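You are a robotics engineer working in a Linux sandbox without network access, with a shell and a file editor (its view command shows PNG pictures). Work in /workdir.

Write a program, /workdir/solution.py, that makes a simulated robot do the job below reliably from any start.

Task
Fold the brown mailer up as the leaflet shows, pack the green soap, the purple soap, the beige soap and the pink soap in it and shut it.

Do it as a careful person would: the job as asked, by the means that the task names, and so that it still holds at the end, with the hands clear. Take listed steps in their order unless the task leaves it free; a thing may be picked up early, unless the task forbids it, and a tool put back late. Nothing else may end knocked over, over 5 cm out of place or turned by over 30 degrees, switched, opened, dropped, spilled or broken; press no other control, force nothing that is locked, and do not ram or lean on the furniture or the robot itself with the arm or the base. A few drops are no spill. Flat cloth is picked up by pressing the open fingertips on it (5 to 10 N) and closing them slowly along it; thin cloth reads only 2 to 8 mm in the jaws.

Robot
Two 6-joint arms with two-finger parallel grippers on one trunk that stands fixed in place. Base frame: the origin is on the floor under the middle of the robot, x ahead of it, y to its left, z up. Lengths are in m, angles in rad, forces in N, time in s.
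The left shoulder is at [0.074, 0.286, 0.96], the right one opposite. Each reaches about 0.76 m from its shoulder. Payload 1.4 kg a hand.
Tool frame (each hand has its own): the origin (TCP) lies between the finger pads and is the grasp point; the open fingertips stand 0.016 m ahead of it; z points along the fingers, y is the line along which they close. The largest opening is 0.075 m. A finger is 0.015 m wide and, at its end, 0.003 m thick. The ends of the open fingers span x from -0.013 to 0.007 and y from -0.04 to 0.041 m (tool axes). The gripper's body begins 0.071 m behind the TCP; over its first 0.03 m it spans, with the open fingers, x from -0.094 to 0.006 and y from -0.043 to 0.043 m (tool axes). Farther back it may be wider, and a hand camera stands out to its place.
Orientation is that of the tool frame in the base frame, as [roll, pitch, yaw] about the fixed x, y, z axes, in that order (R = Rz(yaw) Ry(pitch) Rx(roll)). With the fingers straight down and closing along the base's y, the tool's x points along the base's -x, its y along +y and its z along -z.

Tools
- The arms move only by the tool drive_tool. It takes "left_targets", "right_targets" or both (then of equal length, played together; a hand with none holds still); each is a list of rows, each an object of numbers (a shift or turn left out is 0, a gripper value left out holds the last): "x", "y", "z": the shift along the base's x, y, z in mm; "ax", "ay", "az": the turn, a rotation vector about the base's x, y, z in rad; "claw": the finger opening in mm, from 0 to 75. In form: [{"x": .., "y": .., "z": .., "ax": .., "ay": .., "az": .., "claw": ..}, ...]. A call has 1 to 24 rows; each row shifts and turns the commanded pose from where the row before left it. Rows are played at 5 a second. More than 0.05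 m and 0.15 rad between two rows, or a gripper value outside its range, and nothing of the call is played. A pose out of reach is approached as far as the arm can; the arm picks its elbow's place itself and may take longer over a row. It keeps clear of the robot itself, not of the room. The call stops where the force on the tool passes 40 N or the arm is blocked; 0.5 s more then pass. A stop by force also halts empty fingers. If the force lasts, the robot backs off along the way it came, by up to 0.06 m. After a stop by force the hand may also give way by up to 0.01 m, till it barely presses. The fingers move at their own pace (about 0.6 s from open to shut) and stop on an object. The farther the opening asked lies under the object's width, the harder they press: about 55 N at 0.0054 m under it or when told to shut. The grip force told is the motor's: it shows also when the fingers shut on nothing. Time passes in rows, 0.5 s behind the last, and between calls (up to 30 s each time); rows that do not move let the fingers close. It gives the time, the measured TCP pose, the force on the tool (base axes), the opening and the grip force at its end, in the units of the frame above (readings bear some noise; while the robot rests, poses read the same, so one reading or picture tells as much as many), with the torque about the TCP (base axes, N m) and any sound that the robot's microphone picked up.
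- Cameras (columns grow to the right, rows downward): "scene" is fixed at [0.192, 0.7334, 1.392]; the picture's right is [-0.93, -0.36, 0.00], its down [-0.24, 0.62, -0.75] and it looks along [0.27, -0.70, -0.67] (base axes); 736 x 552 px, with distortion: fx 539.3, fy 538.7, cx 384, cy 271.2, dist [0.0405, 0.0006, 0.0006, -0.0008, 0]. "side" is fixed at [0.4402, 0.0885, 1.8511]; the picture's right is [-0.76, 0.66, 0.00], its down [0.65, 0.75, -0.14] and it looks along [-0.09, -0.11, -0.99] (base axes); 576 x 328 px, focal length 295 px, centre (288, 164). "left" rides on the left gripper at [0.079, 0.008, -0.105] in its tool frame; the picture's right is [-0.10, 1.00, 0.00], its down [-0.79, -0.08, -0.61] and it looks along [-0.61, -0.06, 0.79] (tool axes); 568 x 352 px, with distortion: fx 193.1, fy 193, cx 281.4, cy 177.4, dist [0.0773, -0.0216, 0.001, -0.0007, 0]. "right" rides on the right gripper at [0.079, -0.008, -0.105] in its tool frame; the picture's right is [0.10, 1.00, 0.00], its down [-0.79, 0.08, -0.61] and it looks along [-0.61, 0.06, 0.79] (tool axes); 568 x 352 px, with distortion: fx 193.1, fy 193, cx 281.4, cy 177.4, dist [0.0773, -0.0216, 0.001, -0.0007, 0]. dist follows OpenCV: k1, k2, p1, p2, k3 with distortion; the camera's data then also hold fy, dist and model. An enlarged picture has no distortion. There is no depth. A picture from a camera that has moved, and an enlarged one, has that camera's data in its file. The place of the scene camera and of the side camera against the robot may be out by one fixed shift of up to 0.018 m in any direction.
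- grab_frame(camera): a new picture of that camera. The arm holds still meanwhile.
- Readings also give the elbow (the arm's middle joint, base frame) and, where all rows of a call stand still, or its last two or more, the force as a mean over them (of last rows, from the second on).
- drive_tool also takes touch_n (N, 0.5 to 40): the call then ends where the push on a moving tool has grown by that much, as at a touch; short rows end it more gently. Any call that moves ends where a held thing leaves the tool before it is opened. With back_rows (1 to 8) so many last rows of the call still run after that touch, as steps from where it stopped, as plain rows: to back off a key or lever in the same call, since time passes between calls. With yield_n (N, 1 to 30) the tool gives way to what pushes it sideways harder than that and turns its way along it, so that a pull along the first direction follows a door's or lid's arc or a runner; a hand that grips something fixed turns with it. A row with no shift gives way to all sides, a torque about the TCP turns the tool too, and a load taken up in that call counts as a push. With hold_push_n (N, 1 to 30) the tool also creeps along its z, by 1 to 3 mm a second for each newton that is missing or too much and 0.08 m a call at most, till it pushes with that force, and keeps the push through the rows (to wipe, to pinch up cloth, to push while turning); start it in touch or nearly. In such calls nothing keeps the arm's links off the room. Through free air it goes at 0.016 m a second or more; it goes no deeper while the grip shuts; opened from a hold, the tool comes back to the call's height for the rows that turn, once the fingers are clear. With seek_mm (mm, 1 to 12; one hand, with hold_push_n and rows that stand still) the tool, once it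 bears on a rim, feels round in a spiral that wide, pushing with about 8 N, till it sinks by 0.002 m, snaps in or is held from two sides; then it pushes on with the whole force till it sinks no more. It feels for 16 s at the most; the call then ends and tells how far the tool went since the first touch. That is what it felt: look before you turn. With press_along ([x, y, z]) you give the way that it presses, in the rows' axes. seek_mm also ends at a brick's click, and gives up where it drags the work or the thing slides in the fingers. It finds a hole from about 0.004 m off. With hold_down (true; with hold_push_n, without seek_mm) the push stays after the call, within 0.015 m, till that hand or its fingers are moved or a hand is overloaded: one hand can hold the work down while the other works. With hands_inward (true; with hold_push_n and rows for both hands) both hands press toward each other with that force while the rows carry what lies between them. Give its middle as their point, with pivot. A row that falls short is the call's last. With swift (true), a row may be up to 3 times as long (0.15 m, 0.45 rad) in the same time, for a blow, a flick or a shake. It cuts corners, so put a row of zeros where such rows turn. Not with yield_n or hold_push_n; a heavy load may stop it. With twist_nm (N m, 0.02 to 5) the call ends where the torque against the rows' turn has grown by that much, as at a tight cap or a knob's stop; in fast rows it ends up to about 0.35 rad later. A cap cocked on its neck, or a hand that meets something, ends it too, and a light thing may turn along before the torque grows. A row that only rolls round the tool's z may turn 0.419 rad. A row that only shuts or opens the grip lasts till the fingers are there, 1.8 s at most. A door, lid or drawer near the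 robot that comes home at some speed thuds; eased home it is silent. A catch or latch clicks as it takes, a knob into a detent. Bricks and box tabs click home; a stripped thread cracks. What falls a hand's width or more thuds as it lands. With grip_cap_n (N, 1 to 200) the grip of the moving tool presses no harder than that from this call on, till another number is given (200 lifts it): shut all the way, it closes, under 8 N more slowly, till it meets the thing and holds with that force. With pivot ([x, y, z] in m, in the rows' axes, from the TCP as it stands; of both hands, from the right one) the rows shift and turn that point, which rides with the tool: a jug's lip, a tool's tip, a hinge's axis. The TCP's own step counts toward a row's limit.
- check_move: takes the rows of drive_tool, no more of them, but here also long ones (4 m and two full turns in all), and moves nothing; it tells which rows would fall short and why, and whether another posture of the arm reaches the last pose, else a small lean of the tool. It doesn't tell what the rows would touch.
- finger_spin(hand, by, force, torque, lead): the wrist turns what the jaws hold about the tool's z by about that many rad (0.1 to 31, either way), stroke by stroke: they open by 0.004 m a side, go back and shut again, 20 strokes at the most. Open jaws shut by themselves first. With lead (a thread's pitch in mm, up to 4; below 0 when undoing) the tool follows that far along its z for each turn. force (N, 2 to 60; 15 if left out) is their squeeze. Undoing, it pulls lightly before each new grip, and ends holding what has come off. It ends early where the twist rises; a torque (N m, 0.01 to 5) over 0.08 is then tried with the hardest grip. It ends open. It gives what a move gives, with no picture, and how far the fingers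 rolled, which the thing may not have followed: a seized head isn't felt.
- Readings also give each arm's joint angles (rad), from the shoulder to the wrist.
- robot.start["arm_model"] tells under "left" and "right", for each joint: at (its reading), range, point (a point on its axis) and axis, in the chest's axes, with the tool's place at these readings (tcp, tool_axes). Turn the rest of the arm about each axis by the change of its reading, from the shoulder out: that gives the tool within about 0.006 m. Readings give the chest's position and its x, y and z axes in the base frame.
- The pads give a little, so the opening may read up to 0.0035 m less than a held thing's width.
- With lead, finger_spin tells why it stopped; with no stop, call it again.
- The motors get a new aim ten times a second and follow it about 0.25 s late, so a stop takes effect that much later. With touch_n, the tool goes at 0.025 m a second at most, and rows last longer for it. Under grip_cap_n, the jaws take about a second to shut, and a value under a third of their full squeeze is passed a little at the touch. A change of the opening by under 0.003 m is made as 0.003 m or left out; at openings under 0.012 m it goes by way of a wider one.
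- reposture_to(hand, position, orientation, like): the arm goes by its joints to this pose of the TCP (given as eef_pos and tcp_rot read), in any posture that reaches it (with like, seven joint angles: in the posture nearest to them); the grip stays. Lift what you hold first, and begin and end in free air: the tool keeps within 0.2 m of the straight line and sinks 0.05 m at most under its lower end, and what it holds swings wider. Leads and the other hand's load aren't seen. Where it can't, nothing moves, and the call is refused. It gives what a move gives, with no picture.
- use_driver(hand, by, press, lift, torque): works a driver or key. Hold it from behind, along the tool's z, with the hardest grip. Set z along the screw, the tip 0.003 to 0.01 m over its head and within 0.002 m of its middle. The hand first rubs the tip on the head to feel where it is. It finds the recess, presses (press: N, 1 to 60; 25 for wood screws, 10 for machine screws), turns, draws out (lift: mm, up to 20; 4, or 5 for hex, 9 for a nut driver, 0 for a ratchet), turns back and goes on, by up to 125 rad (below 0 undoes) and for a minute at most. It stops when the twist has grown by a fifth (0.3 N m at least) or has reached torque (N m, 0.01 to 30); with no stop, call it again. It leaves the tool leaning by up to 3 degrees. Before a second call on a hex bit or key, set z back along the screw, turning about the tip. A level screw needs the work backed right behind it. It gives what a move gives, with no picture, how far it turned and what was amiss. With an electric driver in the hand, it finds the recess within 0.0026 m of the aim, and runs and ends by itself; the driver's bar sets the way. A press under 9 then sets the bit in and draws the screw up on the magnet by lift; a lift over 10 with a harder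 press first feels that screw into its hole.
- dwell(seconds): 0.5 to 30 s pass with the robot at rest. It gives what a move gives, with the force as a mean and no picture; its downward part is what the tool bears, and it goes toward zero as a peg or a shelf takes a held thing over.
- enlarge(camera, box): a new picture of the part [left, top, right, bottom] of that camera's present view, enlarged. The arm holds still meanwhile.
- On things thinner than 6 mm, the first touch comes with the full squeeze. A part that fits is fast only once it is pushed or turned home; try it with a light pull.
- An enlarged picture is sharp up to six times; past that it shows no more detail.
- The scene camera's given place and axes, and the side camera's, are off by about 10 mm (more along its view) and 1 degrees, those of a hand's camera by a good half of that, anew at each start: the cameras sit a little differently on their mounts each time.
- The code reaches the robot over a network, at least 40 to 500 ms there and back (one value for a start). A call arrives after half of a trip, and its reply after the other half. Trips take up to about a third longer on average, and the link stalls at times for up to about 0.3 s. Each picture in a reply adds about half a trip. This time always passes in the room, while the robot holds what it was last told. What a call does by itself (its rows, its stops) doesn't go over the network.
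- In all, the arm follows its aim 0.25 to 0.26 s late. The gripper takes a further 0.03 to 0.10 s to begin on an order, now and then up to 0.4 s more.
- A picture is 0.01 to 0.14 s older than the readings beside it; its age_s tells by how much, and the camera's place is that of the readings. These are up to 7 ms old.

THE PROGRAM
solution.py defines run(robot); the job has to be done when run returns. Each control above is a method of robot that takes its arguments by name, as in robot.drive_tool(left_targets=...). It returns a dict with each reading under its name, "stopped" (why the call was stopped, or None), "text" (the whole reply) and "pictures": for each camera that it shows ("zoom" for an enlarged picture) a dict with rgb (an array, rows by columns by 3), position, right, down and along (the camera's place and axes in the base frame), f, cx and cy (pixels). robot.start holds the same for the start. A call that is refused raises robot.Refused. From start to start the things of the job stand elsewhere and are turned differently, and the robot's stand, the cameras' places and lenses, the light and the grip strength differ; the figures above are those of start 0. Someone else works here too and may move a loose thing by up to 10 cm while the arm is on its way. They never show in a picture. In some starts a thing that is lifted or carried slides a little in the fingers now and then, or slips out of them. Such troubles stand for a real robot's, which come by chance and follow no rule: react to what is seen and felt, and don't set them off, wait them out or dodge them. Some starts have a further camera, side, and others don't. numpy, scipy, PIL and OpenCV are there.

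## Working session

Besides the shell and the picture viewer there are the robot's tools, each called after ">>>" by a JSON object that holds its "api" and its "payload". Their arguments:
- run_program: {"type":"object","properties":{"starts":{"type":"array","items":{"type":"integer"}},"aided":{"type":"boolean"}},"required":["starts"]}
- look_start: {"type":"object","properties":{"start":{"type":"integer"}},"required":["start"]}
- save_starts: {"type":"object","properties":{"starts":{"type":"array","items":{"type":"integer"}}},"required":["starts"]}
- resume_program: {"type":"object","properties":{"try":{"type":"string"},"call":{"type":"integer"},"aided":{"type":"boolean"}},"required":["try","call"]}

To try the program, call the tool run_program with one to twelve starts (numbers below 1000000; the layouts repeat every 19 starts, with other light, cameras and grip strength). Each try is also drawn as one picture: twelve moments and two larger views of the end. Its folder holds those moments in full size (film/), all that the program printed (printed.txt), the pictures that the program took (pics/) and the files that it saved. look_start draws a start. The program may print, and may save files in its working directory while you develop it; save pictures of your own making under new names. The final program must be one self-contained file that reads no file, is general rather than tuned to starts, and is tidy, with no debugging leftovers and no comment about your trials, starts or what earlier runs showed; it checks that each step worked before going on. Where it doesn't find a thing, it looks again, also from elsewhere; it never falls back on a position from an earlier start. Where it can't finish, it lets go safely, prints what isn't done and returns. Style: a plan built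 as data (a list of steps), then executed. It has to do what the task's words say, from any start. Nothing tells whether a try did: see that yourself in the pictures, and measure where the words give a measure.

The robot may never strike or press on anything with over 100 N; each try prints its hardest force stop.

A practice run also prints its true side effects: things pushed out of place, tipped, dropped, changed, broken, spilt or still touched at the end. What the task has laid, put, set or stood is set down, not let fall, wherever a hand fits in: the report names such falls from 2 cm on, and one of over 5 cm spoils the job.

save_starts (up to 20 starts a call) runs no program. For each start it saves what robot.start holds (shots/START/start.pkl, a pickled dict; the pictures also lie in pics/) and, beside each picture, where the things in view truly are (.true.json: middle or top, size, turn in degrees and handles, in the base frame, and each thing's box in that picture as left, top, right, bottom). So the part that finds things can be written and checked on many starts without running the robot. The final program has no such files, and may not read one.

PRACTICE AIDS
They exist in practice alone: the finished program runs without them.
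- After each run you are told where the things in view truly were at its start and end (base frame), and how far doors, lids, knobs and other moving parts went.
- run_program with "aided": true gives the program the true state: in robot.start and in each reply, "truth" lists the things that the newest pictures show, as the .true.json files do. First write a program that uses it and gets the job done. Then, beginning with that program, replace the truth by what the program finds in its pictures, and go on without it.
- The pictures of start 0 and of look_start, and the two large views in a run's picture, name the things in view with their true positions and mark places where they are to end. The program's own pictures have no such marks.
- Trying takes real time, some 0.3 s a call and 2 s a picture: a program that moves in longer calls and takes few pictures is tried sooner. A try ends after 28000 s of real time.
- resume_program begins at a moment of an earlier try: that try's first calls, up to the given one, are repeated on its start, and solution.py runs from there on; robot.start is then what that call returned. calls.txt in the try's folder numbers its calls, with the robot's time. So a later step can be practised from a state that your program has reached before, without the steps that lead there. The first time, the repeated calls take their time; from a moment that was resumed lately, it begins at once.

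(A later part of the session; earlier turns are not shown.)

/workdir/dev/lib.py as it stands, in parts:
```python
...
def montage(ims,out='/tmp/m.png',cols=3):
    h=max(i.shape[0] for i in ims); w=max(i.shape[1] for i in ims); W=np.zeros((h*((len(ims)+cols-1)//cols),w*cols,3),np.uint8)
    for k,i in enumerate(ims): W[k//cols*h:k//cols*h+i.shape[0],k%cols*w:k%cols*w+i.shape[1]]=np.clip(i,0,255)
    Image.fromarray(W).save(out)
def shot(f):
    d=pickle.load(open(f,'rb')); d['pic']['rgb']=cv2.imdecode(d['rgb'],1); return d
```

```bash
cd /workdir; cat dev/skills.py
```

```text
# ---------------------------------------------------------------- folding

CREASE_STIFFNESS = 2.1      # N m a rad, for each m of crease
SET_SHARE, SET_START = 0.57, 10 * DEG
FRONT, BACK, LID, FLAP = (BLANK.index[name] for name in ("front wall", "back wall", "lid", "tuck flap"))
WALL = 52.1 * MM
SETTING_TIME = 12


def set_by(rest, angle):
    """Where creases come to rest once they have been bent to the angle."""
    kept = SET_SHARE * np.sign(angle) * np.maximum(np.abs(angle) - SET_START, 0)
    return np.where(angle >= rest, np.maximum(rest, kept), np.where(angle < 0, np.minimum(rest, kept), rest))


def moments(rest, folds):
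    return CREASE_STIFFNESS * BLANK.hinged * (folds - set_by(rest, folds))


class Spot:
    """A place on a panel's rim (mm, in the flat drawing), to be pushed from behind at a depth from the rim."""

    def __init__(self, x, y, depth=11):
        self.point, self.depth = np.array([x, y, 0]) * MM, depth * MM
        nearest = np.argmin(norm(BLANK.points - self.point) + BLANK.at_root)
        self.panel, self.out = BLANK.owner[nearest], BLANK.normals[nearest]
        self.creases = np.nonzero(BLANK.carries[:, self.panel])[0][1:]
        outward = BLANK.outward[self.panel]
        self.length = (self.point - BLANK.crease[self.panel]) @ outward
        self.root = frame(axes(EZ, np.cross(EZ, outward)), self.point - self.length * outward)

    def rim(self, frames):
        """The spot's place, the way out of the panel there, and the way in which it is pushed."""
        T = frames[self.panel]
        return apply(T, self.point), T[:3, :3] @ self.out, T[:3, 2]

    def levers(self, frames):
        """How the spot moves with each crease that carries it."""
        hinges, ways = BLANK.hinges(frames)
        edge, out, _ = self.rim(frames)
        return np.cross(ways, edge - self.depth / 2 * out - hinges)[self.creases]

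    def touched(self, frames, turns):
        """Tool poses in which the shut fingers reach past the rim and touch the panel, how squarely they bear,
        and how much they do so with their side instead of their end."""
        edge, out, normal = self.rim(frames)
        along, ahead = np.cross(out, normal), turns[..., 2]
        flat = unit(ahead - (ahead @ along)[..., None] * along)
        on_face = (flat @ normal > 0)[..., None]
        side = np.where(on_face, normal, np.cross(flat, along))
        pose = touching(turns, edge - normal * HALF_CARD + self.depth * np.where(on_face, -out, flat), side, self.depth)
        return pose, side @ normal, finger_reach(turns, normal, 1) - finger_reach(turns, normal, 0)


class Grip:
    """Where the fingertips lie on a panel that is held by its faces (mm, in the flat drawing), and how they point."""

    def __init__(self, x, y, inward, lean):
        self.tips, self.inward, self.lean = np.array([x, y, 0]) * MM, unit([*inward, 0]), lean
        self.panel = BLANK.panel_at(self.tips)


FRONT_GRIPS = [Grip(x, -85, (0, 1), 54) for x in (30, -30, 55, -55)]
EAR_GRIPS = {side: [Grip(s * x, y, (-s, -1.1), 15) for x, y in ((112, 85), (112, 89), (108, 90))] for side, s in SIDES.items()}
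FLAP_GRIPS = [Grip(x, 238, (0, -1), 60) for x in (0, 40, -40)]
LID_GRIPS = [Grip(s * 65, 189, (-s, -0.9), 21) for s in (1, -1)]
ALL_GRIPS = FRONT_GRIPS + FLAP_GRIPS + LID_GRIPS + sum(EAR_GRIPS.values(), [])
SIDE_PARTS = ("outer wall", "wall top", "inner wall", "front ear", "back ear")
ROLL = np.array([(87, 88, 60, -2, 0), (68, 84, 60, -3, -1), (55, 72, 60, -3, -3), (50, 55, 60, -3, -5), (51, 44, 54, -3, -5),
                 (55, 35, 38, -3, -4), (60, 28, 29, -3, -5), (67, 20, 22, -2, -10), (80, 17, 8, 0, 0)])
LOWER = np.array([(10, 72), (32, 74), (54, 70)]) * DEG
TUCK = np.array([(55, 8), (84, 15), (86, 42), (84, 60), (81, 72), (75, 84), (66, 93), (58, 100), (56, 112), (64, 114), (72, 110)]) * DEG
FRONT_RIM = [Spot(x, -108.3) for x in (25, -25, 56, -56)]


class Folder(Bench):
    """The ways in which the hands work the card."""

    def calibrate(self):
        """Find where each hand's camera sits."""
        for arm, side in zip(self.arms.values(), (1, -1)):
            self.restart(arm)
            self.move(arm, frame(axes(-EZ, -EX), (0.4, 0.24 * side, 0.93)), pace=0.03)
            shots = []
            for opening in (0.075, 0.05, 0.025):
                self.set_claw(arm, opening)
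                shots.append((self.shoot(arm), arm.opening))
            arm.mount, share = find_mount(MOUNTS[arm.hand], shots)
            if share < 0.6:
                raise Trouble(f"the {arm.hand} camera doesn't show its fingers")

    def folded(self, name, angle):
        folds = self.tracker.folds.copy()
        folds[BLANK.index[name]] = angle
        return folds

    def expect(self, folds, creases, slid=3 * MM):
        """These creases were worked, and should now stand as in folds."""
        self.tracker.doubt(slid, np.nonzero(self.tracker.folds > 10 * DEG)[0], DEG)
        self.tracker.doubt(0, creases)
        self.tracker.folds[:] = np.where(self.tracker.locked, self.tracker.folds, folds)

    def pinching(self, spot, heel, tilts, widths):
        """One finger stands heel behind the spot's crease, and the hand leans back about it."""
        foot = np.array([0, heel, HALF_CARD])
        above = EZ * (0.015 + spot.length * np.sin(self.tracker.folds[spot.panel]))

        def course(turns):
            poses = [about(foot + 2 * MM * EY, -EX, tilt) @ touching(turns, foot - EY * width / 2, -EZ) for tilt, width in zip(tilts, widths)]
            return self.tracker.box() @ spot.root @ np.array([shifted(poses[0], above), *poses]), -4 * turns[..., 2, 2] - 4
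        scene = without(self.mailer_cloud()[BLANK.skin_owner != spot.panel], apply(self.tracker.box() @ spot.root, foot), 0.07)
        return Stroke(course, straddling(EY, -EZ, 35), [scene] * (len(widths) + 1), [widths[0], *widths], press=20)

    def pinch(self, spots, top, setting=0):
        """Take a panel a stretch further toward the angle top, between one finger on its rim and one behind its crease."""
        rest, panel, length = self.tracker.folds.copy(), spots[0].panel, spots[0].length
        flat, heel = rest[panel] < 8 * DEG, min(46 * MM, 67 * MM - length * np.cos(rest[panel]))
        tilts = np.linspace(-2, 36 if flat else 46, 5) * DEG
        angles = tilts + np.arcsin(np.minimum(np.sin(rest[panel]) + heel / length * np.sin(tilts), max(0.85, np.sin(rest[panel]))))
        if angles[-1] - tilts[-1] > 50 * DEG:
            angles = np.r_[angles, np.linspace(angles[-1], top if heel > 36 * MM else 130 * DEG, 4)[1:]]
            tilts = np.r_[tilts, [tilts[-1]] * 3]
        across = angles - tilts
        widths = np.where(across < np.pi / 2, heel * np.cos(tilts) + length * np.cos(across), heel * np.sin(angles) / np.sin(np.maximum(across, 1)))
        widths = np.r_[widths[0] + 7 * MM, widths - MM]
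        work = self.prepare([self.pinching(spot, heel, np.r_[tilts[0], tilts], widths) for spot in spots])
        arm, poses = work.arm, work.poses()
        self.move(arm, poses[1], pace=0.008)
        poses = shifted(poses, self.land(arm) * EZ)
        self.move(arm, poses[2], -9 * EZ, claws=widths[1] - 5 * MM * flat, grip_cap_n=9 if flat else 30)
        self.set_claw(arm, arm.claw)
        if flat:
            self.move(arm, poses[2], -20 * EZ)
            self.set_claw(arm, widths[1] - 14 * MM, grip_cap_n=6)
        self.move(arm, poses[2:], np.outer(np.interp(angles / DEG, [120, 150], [-20, -24]), EZ), claws=None if flat else widths[1:])
        self.probe(arm, 'up')
        if angles[-1] == top and setting:
            self.call("dwell", seconds=setting)
        self.move(arm, poses[:1:-1][1:], -7 * EZ, claws=np.minimum(widths[::-1][1:-1] + 8 * MM, widths[0]))
        self.move(arm, poses[0], claws=widths[0])
        self.expect(set_by(rest, self.folded(BLANK.names[panel], angles[-1])), [panel], 5 * MM)

    def land(self, arm):
        """Bear lightly on what lies under the fingertips; gives how much higher it lies than was thought."""
        self.move(arm, arm.aim, -6 * EZ)
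        return min(max(arm.miss()[2], -3 * MM), 4 * MM)

    def gripped(self, grip, states, turns):
        local = frame(turns, grip.tips - turns @ TIP)
        return [self.tracker.frames(folds)[grip.panel] @ local for folds in states]

    def gripping(self, grip, states, press, rest=None):
        """The stroke that takes a panel by its faces and follows it through these folds, to leave it at rest."""
        def course(turns):
            poses = self.gripped(grip, states(), turns)
            left = [] if rest is None else [backed(self.gripped(grip, [rest], turns)[0], GRIP_LEAVE)]
            return [backed(poses[0], GRIP_LEAVE), *poses, *left], turns[..., 2] @ grip.inward
        held = [self.mailer_cloud(folds)[BLANK.skin_owner != grip.panel] for folds in states()]
        left = [] if rest is None else [self.mailer_cloud(rest)]
        openings = [GRIP_OPENING] * 2 + [4 * MM] * (len(held) - 1) + [GRIP_OPENING] * len(left)
        return Stroke(course, straddling(EZ, grip.inward, grip.lean, 3), [self.mailer_cloud(), *held, *left], openings, grip, press)

    def through(self, stages, step):
        """The folds at every step of the way through the stages, which give angles (degrees) by crease; how hard
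        the hand is to bear down in each; and where the creases come to rest afterwards."""
        states, presses, rest = [self.tracker.folds.copy()], [0], self.tracker.folds.copy()
        for angles, press in stages:
            goal = states[-1].copy()
            goal[[BLANK.index[name] for name in angles]] = np.array(list(angles.values())) * DEG
            count = 2 + int(np.abs(goal - states[-1]).max() / step)
            states += list(np.linspace(states[-1], goal, count)[1:])
            presses += list(np.linspace(presses[-1], press, count)[1:])
            rest = set_by(rest, goal)
        return states, presses, rest

    def twist(self, grips, stages, holds=(), keep=False, setting=0):
        """Bend creases through the stages by a grip on a panel that they carry."""
        keys, presses, rest = self.through(stages, 45 * DEG)
        work = self.prepare([self.gripping(grip, lambda: keys, max(presses), None if keep else rest) for grip in grips], holds)
        arm, grip = work.arm, work.stroke.about
        self.grasp(work)
        states, presses, _ = self.through(stages, 8 * DEG)
        moved = np.nonzero(BLANK.carries[:, grip.panel])[0][1:]
        for part in np.split(np.arange(len(states)), 1 + np.nonzero(norm(np.diff(states, 2, 0)) > 1e-6)[0] + 1):
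            self.move(arm, self.gripped(grip, np.array(states)[part], work.turn), np.outer(np.array(presses)[part], -EZ))
            self.probe(arm, 'twisted')
        if keep:
            self.hold(work)
            return self.expect(states[-1], moved, 5 * MM)
        if setting:
            self.call("dwell", seconds=setting)
        self.move(arm, self.gripped(grip, np.linspace(states[-1], rest, 8), work.turn), min(presses[-1], 3) * -EZ)
        self.withdraw(arm)
        self.expect(rest, moved)

    def holds(self, grips):
        return [self.gripping(grip, lambda: [self.tracker.folds], HOLDING_PUSH) for grip in grips]

    def front_holds(self):
        return self.holds(FRONT_GRIPS)

    def pressing(self, x, y, opening=0.07):
        """The stroke that stands the open fingertips on the base, to both sides of the place x, y (mm)."""
        place = np.array([x * MM, y * MM, HALF_CARD])

        def course(turns):
            pose = self.tracker.box() @ touching(turns, place, -EZ)
            feet = np.abs(place) + np.abs(turns[..., 1]) * opening / 2
            return [shifted(backed(pose, 0.012), 0.012 * EZ), pose], np.where((feet[..., 0] < 0.08) & (feet[..., 1] < 0.05), -turns[..., 2, 2], -9)
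        turns = np.vstack([straddling(rot(EZ * way) @ EX, -EZ, 45, 15) for way in np.arange(0, 180, 15) * DEG])
        return Stroke(course, turns, [self.mailer_cloud()[BLANK.skin_owner > 0]] * 2, [opening] * 2, None, HOLDING_PUSH)

    def carrying(self, hold, places):
        """A hold on the mailer that goes on to take it through these places."""
        motions = [on_table(*place) @ inv(self.tracker.box()) for place in places]

        def course(turns):
            poses, merit = hold.course(turns)
            return [*poses, *(motion @ poses[-1] for motion in motions)], merit
        return hold._replace(course=course, scenes=hold.scenes + [NOTHING] * len(places), openings=hold.openings + hold.openings[-1:] * len(places))

    def carry(self, places):
        """Slide the mailer along the places, as far as one hand can take it."""
        self.let_go()
        gripped = self.tracker.folds[FRONT] > 60 * DEG
        holds = self.front_holds() if gripped else [self.pressing(x, y) for x, y in ((0, 10), (-40, 0), (40, 0))]
        for count in range(len(places), 0, -1):
            found = [self.best(arm, [self.carrying(hold, places[:count]) for hold in holds]) for arm in self.arms.values()]
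            if any(found):
                break
        else:
            raise Trouble("no hand can move the mailer")
        work = max(filter(None, found), key=lambda choice: choice.score)
        arm, before = work.arm, self.tracker.place.copy()
        self.arrive(work)
        if gripped:
            self.grasp(work)
        else:
            self.move(arm, work.poses()[1], pace=0.008)
            self.move(arm, shifted(arm.aim, self.land(arm) * EZ), -HOLDING_PUSH * EZ)
        held = inv(self.tracker.box()) @ arm.aim
        self.move(arm, [on_table(*place) @ held for place in places[:count]], arm.force)
        self.tracker.place[:] = places[count - 1]
        self.move(arm, arm.aim)
        self.withdraw(arm)
        self.expect(self.tracker.folds, [], 6 * MM)

    def pushing(self, spot, states, merit=0, press=0):
        """The stroke that pushes a panel at the spot through these folds."""
        edge, out, normal = spot.rim(self.tracker.frames(states[0]))

        def course(turns):
            turns = self.tracker.box()[:3, :3] @ turns
            poses, square, sidelong = zip(*(spot.touched(self.tracker.frames(folds), turns) for folds in states))
            _, out, normal = spot.rim(self.tracker.frames(states[0]))
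            back = 0.025 * out + 0.02 * EZ if edge[2] < TABLE + 0.013 else -0.014 * normal - (0.008 + spot.depth / 2) * turns[..., 2]
            return [shifted(poses[0], back), *poses], merit + 2 - 3 * np.mean(sidelong, 0) - 9 * (np.min(square, 0) < 0.6)
        scenes = [without(self.mailer_cloud(folds), spot.rim(self.tracker.frames(folds))[0], spot.depth + 0.009) for folds in states]
        return Stroke(course, TURNS, scenes[:1] + scenes, [0] * (len(scenes) + 1), spot, press)

    def set_against(self, work):
        """Bring the pushing fingers up to their spot, from just short of it."""
        normal = work.stroke.about.rim(self.tracker.frames())[2]
        self.move(work.arm, shifted(work.poses()[1], -4 * MM * normal), pace=0.008, settle=3, within=1.5 * MM)

    def push(self, work, states, rest, load=1):
        """Lead the pushing hand through these folds, after the hand that holds the mailer if that gives way."""
        arm, spot, holder = work.arm, work.stroke.about, self.other(work.arm)
        poses, forces = [], []
        for folds in states:
            frames = self.tracker.frames(folds)
            levers, wanted = spot.levers(frames), moments(rest, folds)[spot.creases]
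            worked = spot.creases[-2:] if spot.panel == FLAP else spot.creases[np.abs(wanted) > 1e-6][-1:]
            rows = np.isin(spot.creases, worked)
            poses.append(spot.touched(frames, self.tracker.box()[:3, :3] @ work.turn)[0])
            force = np.linalg.lstsq(levers[rows], wanted[rows], rcond=None)[0] if rows.any() else np.zeros(3)
            _, out, normal = spot.rim(frames)
            drag, grip = force @ out, 0.3 * abs(force @ normal)
            forces.append(load * (force + (np.clip(drag, -grip, grip) - drag) * out))
        self.move(arm, shifted(np.array(poses), holder.gave()), forces, pace=0.008)
        arm.aim = shifted(poses[-1], holder.gave())
        self.settle(arm, 2 * (load > 0), 2 * MM)

    def slip_under(self, work, lift):
        """The holding hand lifts the mailer by its front wall, so that this hand's fingers get under it."""
        holder = self.other(work.arm)
        held, push = holder.aim, holder.force
        self.move(holder, [held, shifted(held, lift * EZ)])
        self.move(work.arm, work.poses()[1], pace=0.008, settle=1)
        self.move(holder, [held, held], [0 * EZ, push])

    def bend(self, name, spots, angle, holds, lift=None, setting=0):
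        """Push the named crease to the angle, at one of the spots, and let it go."""
        crease, before = BLANK.index[name], self.tracker.folds.copy()
        low = spots[0].rim(self.tracker.frames())[0][2] < TABLE + 0.012
        start = self.folded(name, before[crease] + low * 0.011 / norm(spots[0].levers(self.tracker.frames())[list(spots[0].creases).index(crease)]))
        end = self.folded(name, angle)
        keys = np.linspace(start, end, 2 + int((angle - start[crease]) / (30 * DEG)))
        work = self.prepare([self.pushing(spot, keys, -0.2 * k) for k, spot in enumerate(spots)], holds)
        arm, spot = work.arm, work.stroke.about
        if low:
            self.slip_under(work, lift)
        else:
            self.set_against(work)
            self.probe(arm, f'set miss{arm.miss() / MM}')
        for a, b in zip(keys, keys[1:]):
            self.push(work, np.linspace(a, b, 4)[1:], before)
            self.probe(arm, f'{b[crease] / DEG:.0f} miss{arm.miss() / MM} holder{self.other(arm).gave() / MM}')
        if setting:
            self.call("dwell", seconds=setting)
        self.release(work, end, before)

    def rolled(self, side, folds):
        folds = folds.copy()
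        folds[[BLANK.index[f"{side} {name}"] for name in SIDE_PARTS]] = np.pi / 2
        return folds

    def rolling(self, side, y, folds):
        """The stroke that pushes a side wall up, rolls its inner wall over and squeezes the two together."""
        s, outer = SIDES[side], folds[BLANK.index[f"{side} outer wall"]]
        rising = [(93 + 108 * np.cos(a), 108 * np.sin(a) - 20, 60) for a in np.linspace(outer, 85 * DEG, 3)]
        path = np.array([np.add(rising[0], (14, 0, 0)), *rising, *ROLL[:, :3]]) * MM

        def course(turns):
            return [self.tracker.box() @ touching(turns, np.array([s * (x + opening / 2), y * MM, z]), -EZ) for x, z, opening in path], -turns[..., 2, 2]
        own = np.isin(BLANK.skin_owner, [BLANK.index[f"{side} {name}"] for name in SIDE_PARTS])
        scenes = [self.mailer_cloud(folds)] + [self.mailer_cloud(folds)[~own]] * (len(path) - 1)
        return Stroke(course, straddling(EX, -EZ, 45), scenes, list(path[:, 2]), side)

    def roll(self, side, holds):
        work = self.prepare([self.rolling(side, y, self.tracker.folds) for y in (-20, -5, 10)], holds)
        arm, poses, openings = work.arm, work.poses(), work.stroke.openings
        outward = self.tracker.box()[:3, 0] * SIDES[side]
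        pushes = np.vstack([[[0, 0], [0, 0], [-1, 0], [-1.5, 0]], ROLL[:, 3:]]) @ [outward, EZ]
        for a, b in ((1, 5), (5, 8), (8, 11), (11, 12)):
            self.move(arm, poses[a:b], pushes[a:b], pace=0.008, claws=openings[a:b], grip_cap_n=CARD_GRIP)
            self.probe(arm, 'roll')
        self.heard.clear()
        for lean in (5, 7, 9):
            self.move(arm, poses[-1], claws=3 * MM)
            self.set_claw(arm, 3 * MM)
            self.probe(arm, 'squeezed')
            arm.aim = arm.pose()
            self.move(arm, arm.aim, lean * (outward - EZ))
            self.set_claw(arm, 12 * MM)
            self.probe(arm, 'eased')
            if self.heard.count("click") >= 2:
                break
        self.move(arm, arm.aim, claws=0.022)
        self.withdraw(arm, 0.06)
        self.expect(self.rolled(side, self.tracker.folds), [BLANK.index[f"{side} {name}"] for name in SIDE_PARTS])

    def lidded(self, lid, flap):
        folds = self.folded("lid", lid)
        folds[FLAP] = flap
        return folds

    def lower_lid(self):
        """Bear down on the flap till the lid has taken a set toward the front."""
        before = self.tracker.folds.copy()
        keys = [before] + [self.lidded(max(lid, before[LID]), max(flap, before[FLAP])) for lid, flap in LOWER]
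        work = self.prepare([self.pushing(Spot(x, 264.6, 18), keys) for x in (0, 20, -20)])
        self.set_against(work)
        for a, b in zip(keys, keys[1:]):
            self.push(work, np.linspace(a, b, 3)[1:], before)
            self.probe(work.arm, f'{b[[LID, FLAP]] / DEG} miss{work.arm.miss() / MM}')
        self.release(work, keys[-1], before)

    def release(self, work, bent, before):
        """Let the pushed panel spring back against the hand, and take that off it."""
        rest = set_by(before, bent)
        self.push(work, np.linspace(bent, rest, 6)[1:], before, 0)
        self.move(work.arm, self.pushing(work.stroke.about, [rest]).course(work.turn)[0][0])
        self.expect(rest, work.stroke.about.creases)

    def tuck(self):
        """One hand backs the mailer at the lid's hinge, the other folds the flap in behind the front wall."""
        rest = self.tracker.folds.copy()
        keys = [rest] + [self.lidded(max(lid, rest[LID]), max(flap, rest[FLAP] + min(flap, 15 * DEG))) for lid, flap in TUCK]
        self.let_go()
        work, hold = self.plan([self.pushing(Spot(x, 264.6, 12), keys) for x in (0, 20, -20)],
                               [self.pushing(Spot(x, 108.3), [rest]) for x in (0, 20, -20)])
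        arm, holder = work.arm, hold.arm
        self.arrive(hold)
        self.move(holder, hold.poses()[1], pace=0.006)
        self.hold(hold)
        self.probe(holder, 'held')
        self.arrive(work)
        self.set_against(work)
        for a, b in zip(keys, keys[1:]):
            self.push(work, np.linspace(a, b, 4)[1:], rest)
            rest = set_by(rest, b)
            self.probe(arm, f'{b[[LID, FLAP]] / DEG} miss{arm.miss() / MM} holder{holder.gave() / MM}')
        self.move(arm, arm.aim)
        self.move(arm, backed(arm.aim, 0.03))
        self.probe(arm, 'off')
        self.let_go()
        self.expect(self.lidded(TUCK[-1, 0], 102 * DEG), [LID, FLAP])

    def press_lid(self):
        work = self.prepare([self.pushing(Spot(x, 217.6, 15), [self.tracker.folds, self.lidded(90 * DEG, 90 * DEG)], press=HOLDING_PUSH) for x in (0, 20, -20)])
        arm = work.arm
        self.move(arm, work.poses()[1:], [0 * EZ, -4 * EZ], pace=0.008)
        self.probe(arm, 'down')
        self.move(arm, arm.aim, -10 * EZ)
        self.probe(arm, 'pressed')
        self.move(arm, shifted(arm.aim, 0.05 * EZ))
        self.expect(self.lidded(90 * DEG, 90 * DEG), [LID, FLAP])
```

```bash
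cd /workdir; cat dev/debug.py dev/e0.py dev/e4.py dev/fake.py dev/ed.py dev/lib.py dev/pics.py; cat /tmp/s.py
```

```text
# ================================================================ DEV ONLY
import pickle, base64, zlib, time, traceback, copy
from PIL import Image
np.set_printoptions(suppress=True, linewidth=200, precision=1)
class DBG: fresh = {}; calls = 0; truth = {}; pics = 0; time = 0; verbose = 1; folds = {}; place = None; cams = {}; grip = {}
def short(n): return ''.join(w[0] for w in n.split()) + {'wall top': 'T', 'wing': 'g', 'lid': 'id'}.get(n.split(' ', 1)[-1], '')
_call = Driver.call
def call(self, tool, **kw):
    r = _call(self, tool, **kw); DBG.calls += 1; DBG.time = r.get('time', DBG.time)
    for t in r.get('truth') or []:
        DBG.truth[t['name']] = t
    if tool != 'grab_frame': DBG.fresh = {}
    DBG.fresh.update({t['name'][13:].replace('lid wing', 'wing'): t['now'] for t in r.get('truth') or [] if 'now' in t})
    for k, v in r.items():
        if tool != 'check_move' and ((k == 'stopped' and v) or any(w in k for w in ('reach', 'sound', 'hear', 'short', 'micro'))): print(f'   !! c{DBG.calls} {k}: {str(v)[:110]}')
    DBG.reply = r; DBG.grip.update({h: r[h + '_grasp_force'] for h in HANDS if h + '_grasp_force' in r})
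    if r.get('stopped'): print('   ', [(h[0], apply(a.pose(), TIP) / MM, r[h + '_ft_force']) for h, a in self.arms.items()])
    for h, a in self.arms.items():
        if tool == 'drive_tool' and h + '_targets' in kw and norm(r[h + '_ft_force']) > 27: print(f'   ! c{DBG.calls} {h} ft', r[h + '_ft_force'], 'mine', a.effort(), 'q', a.q, 'tau', (a.order - a.q) * STIFFNESS)
    return r
Driver.call = call
def snapshot(b):
    t = b.tracker
    return copy.deepcopy(dict(arms={h: dict(a.__dict__, holds=a.holds and tuple(getattr(a.holds, 'tips', (0,)))) for h, a in b.arms.items()}, tracker={k: v for k, v in t.__dict__.items() if k != 'arms'}))
def restore(b, s):
    for h, a in b.arms.items():
        a.card_tint = None; a.__dict__.update(copy.deepcopy(s['arms'][h]))
        if a.holds: a.holds = ([g for g in ALL_GRIPS if tuple(g.tips) == a.holds] + [True])[0]; a.__dict__.setdefault('anchor', apply(a.reading, TIP))
    b.tracker.locked = np.arange(17) == 0; b.tracker.__dict__.update(copy.deepcopy(s['tracker'])); b.tracker.adopt(b.tracker.state)
_shoot = Bench.shoot
def shoot(self, arm):
    v = _shoot(self, arm); DBG.pics += 1; r = DBG.reply
    name = f'c{DBG.calls:04d}_{arm.hand}'
    pickle.dump(dict(pic={k: x for k, x in r['pictures'][arm.hand].items() if k != 'rgb'}, rgb=cv2.imencode('.png', r['pictures'][arm.hand]['rgb'])[1], hand=arm.hand, state=snapshot(self), truth=r.get('truth'), r={k: x for k, x in r.items() if k not in ('pictures', 'truth')}), open(name + '.pkl', 'wb'))
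    return v
Bench.shoot = shoot
def folds_text(b):
    o = ''
    for i, n in enumerate(BLANK.names):
        a, t = b.tracker.folds[i] / DEG, DBG.fresh.get(n)
        if i and (abs(a - DBG.folds.get(n, (0, 0))[0]) > 1.5 or (t is not None and abs(t - DBG.folds.get(n, (0, 0))[1]) > 1.5)):
            o += f' {short(n)}={a:.0f}' + (f'({t:.0f})' if t is not None else ''); DBG.folds[n] = (a, t if t is not None else a)
    m = DBG.truth.get('brown mailer')
    if m:
        p = (round(m['centre'][0] * 1e3), round(m['centre'][1] * 1e3), round(m['centre'][2] * 1e3), round(m['yaw']), m['tilt'])
        if p != DBG.place: o += f' M{p} est{b.tracker.place * [1e3, 1e3, 1 / DEG]}'
        DBG.place = p
    return o
_update = Tracker.update
def update(self, sights, creases=()):
    arm = sights[-1].arm
    if len(sights) > 1: pickle.dump(list(creases), open(f'g{DBG.calls:04d}.pkl', 'wb'))
    p0 = apply(inv(self.box()) @ arm.pose(), TIP); q = _update(self, sights, creases); p1 = apply(inv(self.box()) @ arm.pose(), TIP)
    if DBG.verbose or not q: print(f'  c{DBG.calls} ' + ('survey' if len(sights) > 1 else f'look {arm.hand[0]}') + f' {self.share:.2f} d{norm(p1 - p0) / MM:.1f}' + folds_text(DBG.bench))
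    return q
Tracker.update = update
def describe(b, c):
    R = b.tracker.box()[:3, :3].T @ c.poses()[0][:3, :3]
    return f'{c.arm.hand[0]} s{c.score:.1f} z{np.round(R[:, 2] * 10).astype(int)} x{np.round(R[:, 0] * 10).astype(int)}'
_arrive = Bench.arrive
def arrive(self, c, *a, **k):
    if DBG.verbose: print(f'  c{DBG.calls} arrive', describe(self, c))
    return _arrive(self, c, *a, **k)
Bench.arrive = arrive
def probe(b, arm, tag=''):
    b.shoot(arm); T = inv(b.tracker.box()) @ arm.pose()
    print(f'  c{DBG.calls} probe {tag} tip{apply(T, TIP) / MM} z{T[:3, 2] * 10} w{arm.opening / MM:.1f} g{DBG.grip.get(arm.hand, 0):.0f} F{b.tracker.box()[:3, :3].T @ arm.effort()}' + folds_text(b))
Bench.probe = probe
_settle = Driver.settle
def settle(self, arm, times, within=MM):
    o = ''
    for _ in range(times):
        if norm(arm.miss()) > within: o += str(np.round(arm.miss() / MM).astype(int)); _settle(self, arm, 1, within)
    if o and DBG.verbose > 1: print('     settle', o, np.round(arm.miss() / MM).astype(int))
Driver.settle = settle
def zoom(b, tag, cam='scene', half=0.16, p=None):
    if cam not in DBG.cams: DBG.cams[cam] = b.call('grab_frame', camera=cam)['pictures'][cam]
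    c = DBG.cams[cam]; d = (b.tracker.box()[:3, 3] + [0, 0, 0.05] if p is None else p) - c['position']; z = d @ c['along']
    u = c['cx'] + c['f'] * d @ c['right'] / z; v = c['cy'] + c['f'] * d @ c['down'] / z; H, W = c['rgb'].shape[:2]; h = half * c['f'] / z; w = h * W / H
    r = b.call('enlarge', camera=cam, box=[int(max(0, u - w)), int(max(0, v - h)), int(min(W, u + w)), int(min(H, v + h))])
    Image.fromarray(r['pictures']['zoom']['rgb']).save(f'z{DBG.calls:04d}_{tag}.png'); print(f'  c{DBG.calls} zoom {tag}' + folds_text(b))
def save_state(b, k):
    s = snapshot(b)
    s['bench'] = {n: v for n, v in b.__dict__.items() if n not in ('robot', 'arms', 'tracker', 'holder')}
    s['calls'] = DBG.calls; s['step'] = k
    pickle.dump(s, open(f'state{k:02d}.pkl', 'wb'))
def run(robot):
    if STATE:
        b = BENCH.__new__(BENCH); b.robot = robot; b.heard = []; b.arms = {h: Arm.__new__(Arm) for h in HANDS}; b.tracker = Tracker.__new__(Tracker); b.tracker.arms = b.arms
    else: b = BENCH(robot)
    DBG.bench = b; first = 0; t0 = time.time(); DBG.fresh = {}
    for t in robot.start.get('truth') or []: DBG.truth[t['name']] = t
    if STATE:
        s = pickle.loads(zlib.decompress(base64.b64decode(STATE))); restore(b, s); b.__dict__.update(s['bench']); first = s['step']; DBG.calls = s['calls']
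    for k, step in list(enumerate(STEPS))[first:]:
        save_state(b, k); print(f'== {k} c{DBG.calls} t{DBG.time:.0f} real{time.time() - t0:.0f} cpu{time.process_time():.0f}', step[0].__name__, *[x for x in step[1:] if not isinstance(x, list)])
        try:
            step[0](b, *step[1:])
            if step[0].__name__ not in NO_SURVEY: b.survey()
        except Exception:
            print('\n'.join(l[:130] for l in traceback.format_exc().splitlines() if l.strip()[:1] not in '~^')[-700:]); break
    else: save_state(b, len(STEPS))
    print(f'== end c{DBG.calls} t{DBG.time:.0f} real{time.time() - t0:.0f}')
BENCH=Folder
def setup(b):
    m=DBG.truth['brown mailer']; b.tracker.place[:]=m['centre'][0],m['centre'][1],m['yaw']*DEG
    b.calibrate()
def up(b,spots,rest,top,setting=0):
    for k in range(7):
        if b.tracker.folds[spots[0].panel]>rest*DEG: break
        b.pinch(spots,top*DEG,setting); b.survey()
def bend(b,name,spots,angle,lift=None): b.bend(name,[Spot(*s) for s in spots],angle*DEG,b.front_holds(),lift and lift*MM)
def ear(b,s): up(b,[Spot(s*136,77)],74,145)
FRONTWALL=(up,FRONT_RIM,82,148,12)
def go(b,x,y,yaw):
    for k in range(4):
        d=np.array([x,y,yaw*DEG])-b.tracker.place; n=int(max(norm(d[:2])/0.03,abs(d[2])/(10*DEG))+0.5)
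        if n<1: break
        b.carry([b.tracker.place+d*(i+1)/n for i in range(n)]); b.survey()
def back(b,keep=False,side=('left','right')): b.twist(sum([EAR_GRIPS[s] for s in side],[]),[({'back wall':45},5),({'back wall':92},12)],keep=keep)
def fear(b,s): bend(b,s+' front ear',[(SIDES[s]*124,-98)],135)
def outer(b,s): bend(b,s+' outer wall',[(SIDES[s]*195.3,y) for y in (-45,-10)],88,40)
def fix(b,**k):
    for n,a in k.items():
        i=[j for j,m in enumerate(BLANK.names) if ''.join(w[0] for w in m.split())==n][0]; b.tracker.folds[i]=a*DEG
def earholds(b,side): return b.holds(EAR_GRIPS[side])
def roll1(b,side): b.roll(side,earholds(b,OTHER[side]))
def roll2(b,side): b.roll(side,b.front_holds())
def wing(b,s,angle=160): b.bend(s+' wing',[Spot(SIDES[s]*120.7,y,14) for y in (172,180)],angle*DEG,b.holds(FLAP_GRIPS),setting=3)
def flap(b,angle=80,lid=55,back=16): b.twist(FLAP_GRIPS,[({'tuck flap':angle,'lid':5},6),({'tuck flap':back,'lid':lid},2)])
NO_SURVEY=('up','ear','go','keep')
def keep(b,side): back(b,True,(side,))
def lockwalls(b):
    for side in SIDES: b.tracker.lock([BLANK.index[f'{side} {n}'] for n in SIDE_PARTS],np.array([89.5,83.5,96.2,89.5,89.5])*DEG)
    b.tracker.lock([FRONT,BACK],np.array([89.5,90])*DEG)
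def flap(b,angle=122): b.bend('tuck flap',[Spot(x,264.6,12) for x in (0,25,-25)],angle*DEG,b.holds(LID_GRIPS))
def lower(b,lid=52,flap=32): b.twist(FLAP_GRIPS,[({'tuck flap':flap,'lid':lid},3)])
def flaps(b):
    for k in range(3):
        if b.tracker.folds[FLAP]>57*DEG: break
        flap(b); b.survey()
    else: raise Trouble('flap')
NO_SURVEY+=('flaps',)
def flap2(b,angle=90,lid=52,back=25): b.twist(FLAP_GRIPS,[({'tuck flap':30,'lid':-3},8),({'tuck flap':angle,'lid':-3},14),({'tuck flap':50,'lid':0},6),({'tuck flap':back,'lid':lid},2)])
BENCH=Folder
NO_SURVEY=('explore',)
def explore(b):
    b.calibrate()
    for x,z,tilt in ((0.47,0.98,28),(0.3,1.0,0)):
        for arm in b.arms.values():
            b.move(arm,frame(rot(-EY*tilt*DEG)@axes(-EZ,-EX),(x,0.2*SIDE_OF[arm.hand],z)),pace=0.03,claws=0.07)
        for arm in b.arms.values(): b.shoot(arm)
    pickle.dump(b.call('grab_frame',camera='scene')['pictures']['scene'],open('scene.pkl','wb'))
    so=[DBG.truth[n+' soap'] for n in ('green','purple','beige','pink')]
    mid=np.mean([s['centre'] for s in so],0); arm=b.arms['right']
    b.tracker.place[:]=2,2,0
    b.move(b.arms['left'],PARKED['left'],pace=0.03)
    b.watch(arm,mid,np.array([0.25,0,-0.9]),0.24); b.shoot(arm)
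    for s,lean,lift in ((so[0],30,0),(so[2],42,1)):
        best=None
        for flip in (0,np.pi):
            R=rot(EZ*(s['yaw']*DEG+flip)); turn=R@rot(EX*lean*DEG)@axes(-EZ,-EY); P=frame(turn,np.array(s['centre'])-0.004*EZ-turn@TIP)
            q=arm.solve(P); 
            if best is None or leeway(q)>best[0]: best=(leeway(q),P)
        P=best[1]; print('leeway',best[0])
        if best[0]<0.05: continue
        b.travel(arm,shifted(P,0.1*EZ),0.066); b.move(arm,shifted(P,0.055*EZ),settle=1); b.shoot(arm); b.move(arm,shifted(P,0.1*EZ))
STEPS=[(explore,)]
# offline dry run: perfect arms, folds follow the first guess
import sys,os,time; sys.path.insert(0,'/workdir/dev'); os.environ.setdefault('MODS','kin cam blank body arm track table bench skills')
from lib import *
import copy,json,traceback
np.set_printoptions(precision=1)
exec(open('/workdir/dev/e0.py').read())
class Fake(BENCH):
    quiet=False
    def play(self,arm,orders,claws,**o):
        if 1:
            arm.order=orders[-1]; arm.claw=float(np.clip(np.ravel(claws)[-1],0,0.075)); arm.opening=max(arm.claw,0.0017)
            q=arm.solve(arm.aim); arm.q=q-arm.give(q,arm.order); arm.reading=chain(arm.hand,arm.q)[0]
        self.rows=getattr(self,'rows',0)+len(orders)+5; self.heard=['click']*2
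    def call(self,*a,**k): return {}
    def probe(self,*a): pass
    def look(self,arm): pass
    def sight(self,arm):
        T=arm.pose()@arm.mount
        if not self.quiet: print('   sight',arm.hand[0],T[:3,3]/MM,'ray',arm.pose()[:3,:3]@LINE_OF_SIGHT*10,'x',arm.pose()[:3,0]*10)
    def arrive(self,c,*a,**k):
        R=self.tracker.box()[:3,:3].T@c.poses()[0][:3,:3]; p=apply(inv(self.tracker.box())@c.poses()[1],TIP)
        if not self.quiet: print(f'   {c.arm.hand[0]} s{c.score:.1f} z{np.round(R[:,2]*10).astype(int)} x{np.round(R[:,0]*10).astype(int)} at{np.round(p/MM).astype(int)}')
        return super().arrive(c,*a,**k)
def fake(run,step):
    s=pickle.load(open(sorted(glob.glob(f'/workdir/runs/{run}*'))[0]+f'/state{step:02d}.pkl','rb'))
    b=Fake.__new__(Fake); b.heard=[]; b.arms={h:Arm.__new__(Arm) for h in HANDS}; b.tracker=Tracker.__new__(Tracker); b.tracker.arms=b.arms
    for h,a in b.arms.items():
        a.__dict__.update(s['arms'][h])
        if a.holds: a.holds=([g for g in ALL_GRIPS if tuple(g.tips)==a.holds]+[True])[0]; a.__dict__.setdefault('anchor',apply(a.reading,TIP))
    b.tracker.locked=np.arange(17)==0; b.tracker.update=lambda *a: True; b.tracker.__dict__.update(s['tracker']); b.tracker.adopt(b.tracker.state); b.__dict__.update(s['bench']); return b
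def why(b,strokes,other=None):
    for st in strokes:
        poses,merit=st.course(st.turns); poses=np.array(poses); ok=np.nonzero(merit>-5)[0]
        if len(ok)>600: ok=ok[np.argsort(-merit[ok])[:600]]
        poses=poses[:,ok]; o=f'{getattr(st.about,"point",getattr(st.about,"tips",np.zeros(3)))[:2]/MM} n{len(ok)}'
        for arm in b.arms.values():
            free=leeway(arm.solve(poses)).min(0)>0.07
            tr=trunk_gap(apply(arm.strained(poses[1:],-st.press*EZ),shape(st.openings[-1]).hull)).min((0,2))>0.025
            cl=np.array([clearance(arm,at,op,np.vstack([sc,b.things]+([] if other is None else [other]))) for at,op,sc in zip(poses,st.openings,st.scenes)])
            m=free&tr
            o+=f' | {arm.hand[0]} reach{free.sum()} +trunk{m.sum()} clear{(cl.min(0)>=1).sum()} best{cl.min(0).max():.1f} both{(m&(cl.min(0)>=1)).sum()}'+(f' {cl[:,m][:,cl[:,m].min(0).argmax()]}' if m.any() else '')
        print(o)
def sub(f,*pairs):
    f='/workdir/dev/'+f; s=open(f).read()
    for a,b in zip(pairs[::2],pairs[1::2]):
        assert a in s,(f,a)
        s=s.replace(a,b)
    open(f,'w').write(s)
def between(f,a,b,new):
    f='/workdir/dev/'+f; s=open(f).read(); i=s.index(a); j=s.index(b,i+1) if b else len(s)
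    open(f,'w').write(s[:i]+new+s[j:])
import sys,glob,pickle,numpy as np,cv2,os
from PIL import Image
from scipy.optimize import least_squares
from scipy import ndimage
np.set_printoptions(suppress=True,linewidth=200,precision=2)
for _f in os.environ.get('MODS','kin cam').split(): exec(compile(open(f'/workdir/dev/{_f}.py').read(),f'/workdir/dev/{_f}.py','exec'))
rad,deg=np.radians,np.degrees
def load(f):
    d=pickle.load(open(f[:-4]+'.pkl','rb')); d['pic']['rgb']=np.array(Image.open(f[:-4]+'.png').convert('RGB')); d['name']=f; return d
def reading(r,h): return frame(Rot.from_euler('xyz',r[h+'_tcp_rot']).as_matrix(),r[h+'_eef_pos'])
def montage(ims,out='/tmp/m.png',cols=3):
    h=max(i.shape[0] for i in ims); w=max(i.shape[1] for i in ims); W=np.zeros((h*((len(ims)+cols-1)//cols),w*cols,3),np.uint8)
    for k,i in enumerate(ims): W[k//cols*h:k//cols*h+i.shape[0],k%cols*w:k%cols*w+i.shape[1]]=np.clip(i,0,255)
    Image.fromarray(W).save(out)
def shot(f):
    d=pickle.load(open(f,'rb')); d['pic']['rgb']=cv2.imdecode(d['rgb'],1); return d
import sys,os; sys.path.insert(0,'/workdir/dev')
from lib import *
ims=[]
for c in map(int,sys.argv[2:]):
    d=pickle.load(open(glob.glob(f'/workdir/runs/{sys.argv[1]}*/c{c:04d}_*.pkl')[0],'rb')); im=cv2.imdecode(d['rgb'],1); cv2.putText(im,str(c),(4,14),0,0.5,(255,255,0)); ims.append(im)
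montage(ims,cols=int(os.environ.get('C',3)))
import sys,os,json,copy,time; sys.path.insert(0,'/workdir/dev'); os.environ.setdefault('MODS','kin cam blank body arm track table')
from lib import *
ims=[]; np.set_printoptions(precision=1)
def sights_of(fs,arms,tr):
    out=[]
    for f in fs:
        d=shot(f)
        for h in HANDS:
            keep={k:getattr(arms[h],k) for k in ('errors','card_tint') if hasattr(arms[h],k)}; arms[h].__dict__.update(copy.deepcopy(d['state']['arms'][h])); arms[h].__dict__.update(keep)
        out.append(Sight(arms[d['hand']],View(d['pic']),arms[OTHER[d['hand']]]))
    return out,d
for s in (0,1,6,7,12,13,15):
    fs=sorted(glob.glob(f'runs/061_start{s}/c0*.pkl')); arms={h:Arm.__new__(Arm) for h in HANDS}
    sights_of(fs[5:6],arms,None); tr=Tracker(arms); t0=time.time()
    S,d=sights_of(fs[8:10],arms,tr); tr.place[:]=find_blank(S); p0=tr.place.copy(); ok=tr.update(S); sh=tr.share
    m=[x for x in d['truth'] if x['name']=='brown mailer'][0]; true=np.r_[m['centre'][:2],m['yaw']*DEG]
    B,_=sights_of(fs[6:8],arms,tr); ok2=tr.update(B)
    print(s,'blank',(p0-true)*[1e3,1e3,1/DEG],(tr.place-true)*[1e3,1e3,1/DEG],f'{sh:.2f} {tr.share:.2f}',[np.round(x.card_tint-x.arm.card_tint,2).tolist() for x in S],f'{time.time()-t0:.1f}s')
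    edge=BLANK.cloud(tr.frames())[:,0].min(); leaf=find_leaflet(B[0],edge+0.28); tray=find_tray(S+B)
    im=np.zeros((*MAP.shape[:2],3),np.float32)
    for x in (B[1],S[1],S[0],B[0]):
        a,seen=from_above(x,x.view.rgb); im[seen]=a[seen]
    W,d=sights_of(fs[10:11],arms,tr); tray2=find_tray(W)
    for mk,c in ((leaf,(255,0,0)),(tray,(0,0,255)),(tray2,(255,255,0))): im[mk&~ndimage.binary_erosion(mk)]=c
    im[int((edge-0.05)/MAP_CELL),::3]=(0,255,0); ims.append(cv2.resize(im[::-1,::-1],None,fx=1.45,fy=1.45))
    truth={x['name']:x for x in d['truth']}; o='   '; poses={}; t0=time.time()
    for n in SOAP_TINTS:
        P=poses[n]=find_soap(W[0],n,None)
        o+=f' {n[:3]} '+('None' if P is None else f"{(P[:2,3]-truth[n]['centre'][:2])/MM} {wrapped(yaw_of(P)-truth[n]['yaw']*DEG,np.pi)/DEG:.0f} q{fit_soap(W[0],n,P,0*NEARBY)[1]:.2f}")
    for k,n in ((11,'green soap'),(12,'beige soap')):
        C,_=sights_of(fs[k:k+1],arms,tr)
        if poses[n] is not None:
            P,q=fit_soap(C[0],n,poses[n],NEARBY); o+=f" | {(P[:3,3]-truth[n]['centre'])/MM} {wrapped(yaw_of(P)-truth[n]['yaw']*DEG,np.pi)/DEG:.0f} q{q:.2f}"
    print(o,f'{time.time()-t0:.1f}s')
montage(ims,cols=4)
```

```bash
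cd /workdir; cat > /tmp/v.py <<'E'
import sys,os; sys.path.insert(0,'/workdir/dev')
from lib import *
ims=[]
for s in (0,1,6,7,12,13,15):
    fs=sorted(glob.glob(f'runs/061_start{s}/c0*.pkl'))
    for k in (10,12):
        if k<len(fs):
            im=shot(fs[k])['pic']['rgb']; ims.append(cv2.resize(im[40:300,100:470],None,fx=1.1,fy=1.1))
montage(ims,cols=4)
E
python3 /tmp/v.py; python3 /tmp/s.py; python3 /tmp/v.py
```

```text
0 blank [-24. -14.  -6.] [ 8.9 -3.1  1.2] 0.99 0.97 [[0.0, -0.0], [-0.0, 0.0]] 1.3s
    gre [18.6  6.1] 1 q0.76 pur [19.7  7.3] 2 q0.59 bei [18.7  3.8] 2 q0.58 pin [16.7  4.7] 1 q0.58 | [18.7  2.7  1.4] 2 q0.94 | [17.8  2.4  0.2] 2 q0.67 1.2s
1 blank [-2. 13.  1.] [-3.6  0.5  0. ] 0.99 0.98 [[-0.0, 0.0], [-0.0, -0.0]] 0.8s
    gre [-5.8 -1.1] 0 q0.77 pur [-6.4 -1.5] 0 q0.60 bei [-5.1 -2.3] -0 q0.57 pin [-6.7 -1.8] -0 q0.60 | [-4.  -0.8 -0.2] 1 q0.90 | [-4.5 -0.1 -3. ] 1 q0.75 1.0s
6 blank [21. -6.  1.] [-1.1 -3.  -0.7] 0.98 0.99 [[-0.0, -0.0], [-0.0, -0.0]] 1.0s
    gre [-2.8 -9.9] 0 q0.90 pur [-2.9 -9.3] 2 q0.60 bei None pin None | [-2.3 -6.8  2.1] 0 q0.94 0.7s
7 blank [-26.  17.   1.] [ 7.7 -8.5  1.1] 0.99 0.95 [[0.0, 0.0], [0.0, 0.0]] 0.7s
    gre [11.1  2.4] 1 q0.80 pur [10.8  0.7] 1 q0.53 bei None pin None | [15.9 -2.   1.5] 2 q0.92 0.9s
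12 blank [-16. -14.  -2.] [ 8.2 -4.3  0.8] 0.98 0.97 [[0.0, 0.0], [0.0, 0.0]] 0.8s
    gre [15.1  3.4] -0 q0.83 pur [14.8  1.9] 1 q0.64 bei [16.8  5.5] 1 q0.62 pin [17.   2.8] -0 q0.67 | [12.  -0.1 -0.3] 1 q0.90 | [13.6  0.8 -2.3] 3 q0.82 0.9s
13 blank [13. 16.  2.] [-2.1 -1.8 -0.7] 0.98 0.99 [[-0.0, -0.0], [-0.0, -0.0]] 0.7s
    gre [-8.7  1.7] -0 q0.93 pur [-9.   2.5] 1 q0.61 bei None pin [-9.6  2.4] 1 q0.64 | [-6.7 -3.3 -0.4] -0 q0.87 0.9s
15 blank [-12.  -7.   1.] [ 7.5 -1.3  0.3] 0.98 0.98 [[-0.0, 0.0], [-0.0, -0.0]] 0.8s
    gre [3.9 2.1] -1 q0.82 pur [3.9 1.5] -0 q0.48 bei None pin None | [ 3.1 -0.6  0.5] 0 q0.92 0.7s
```

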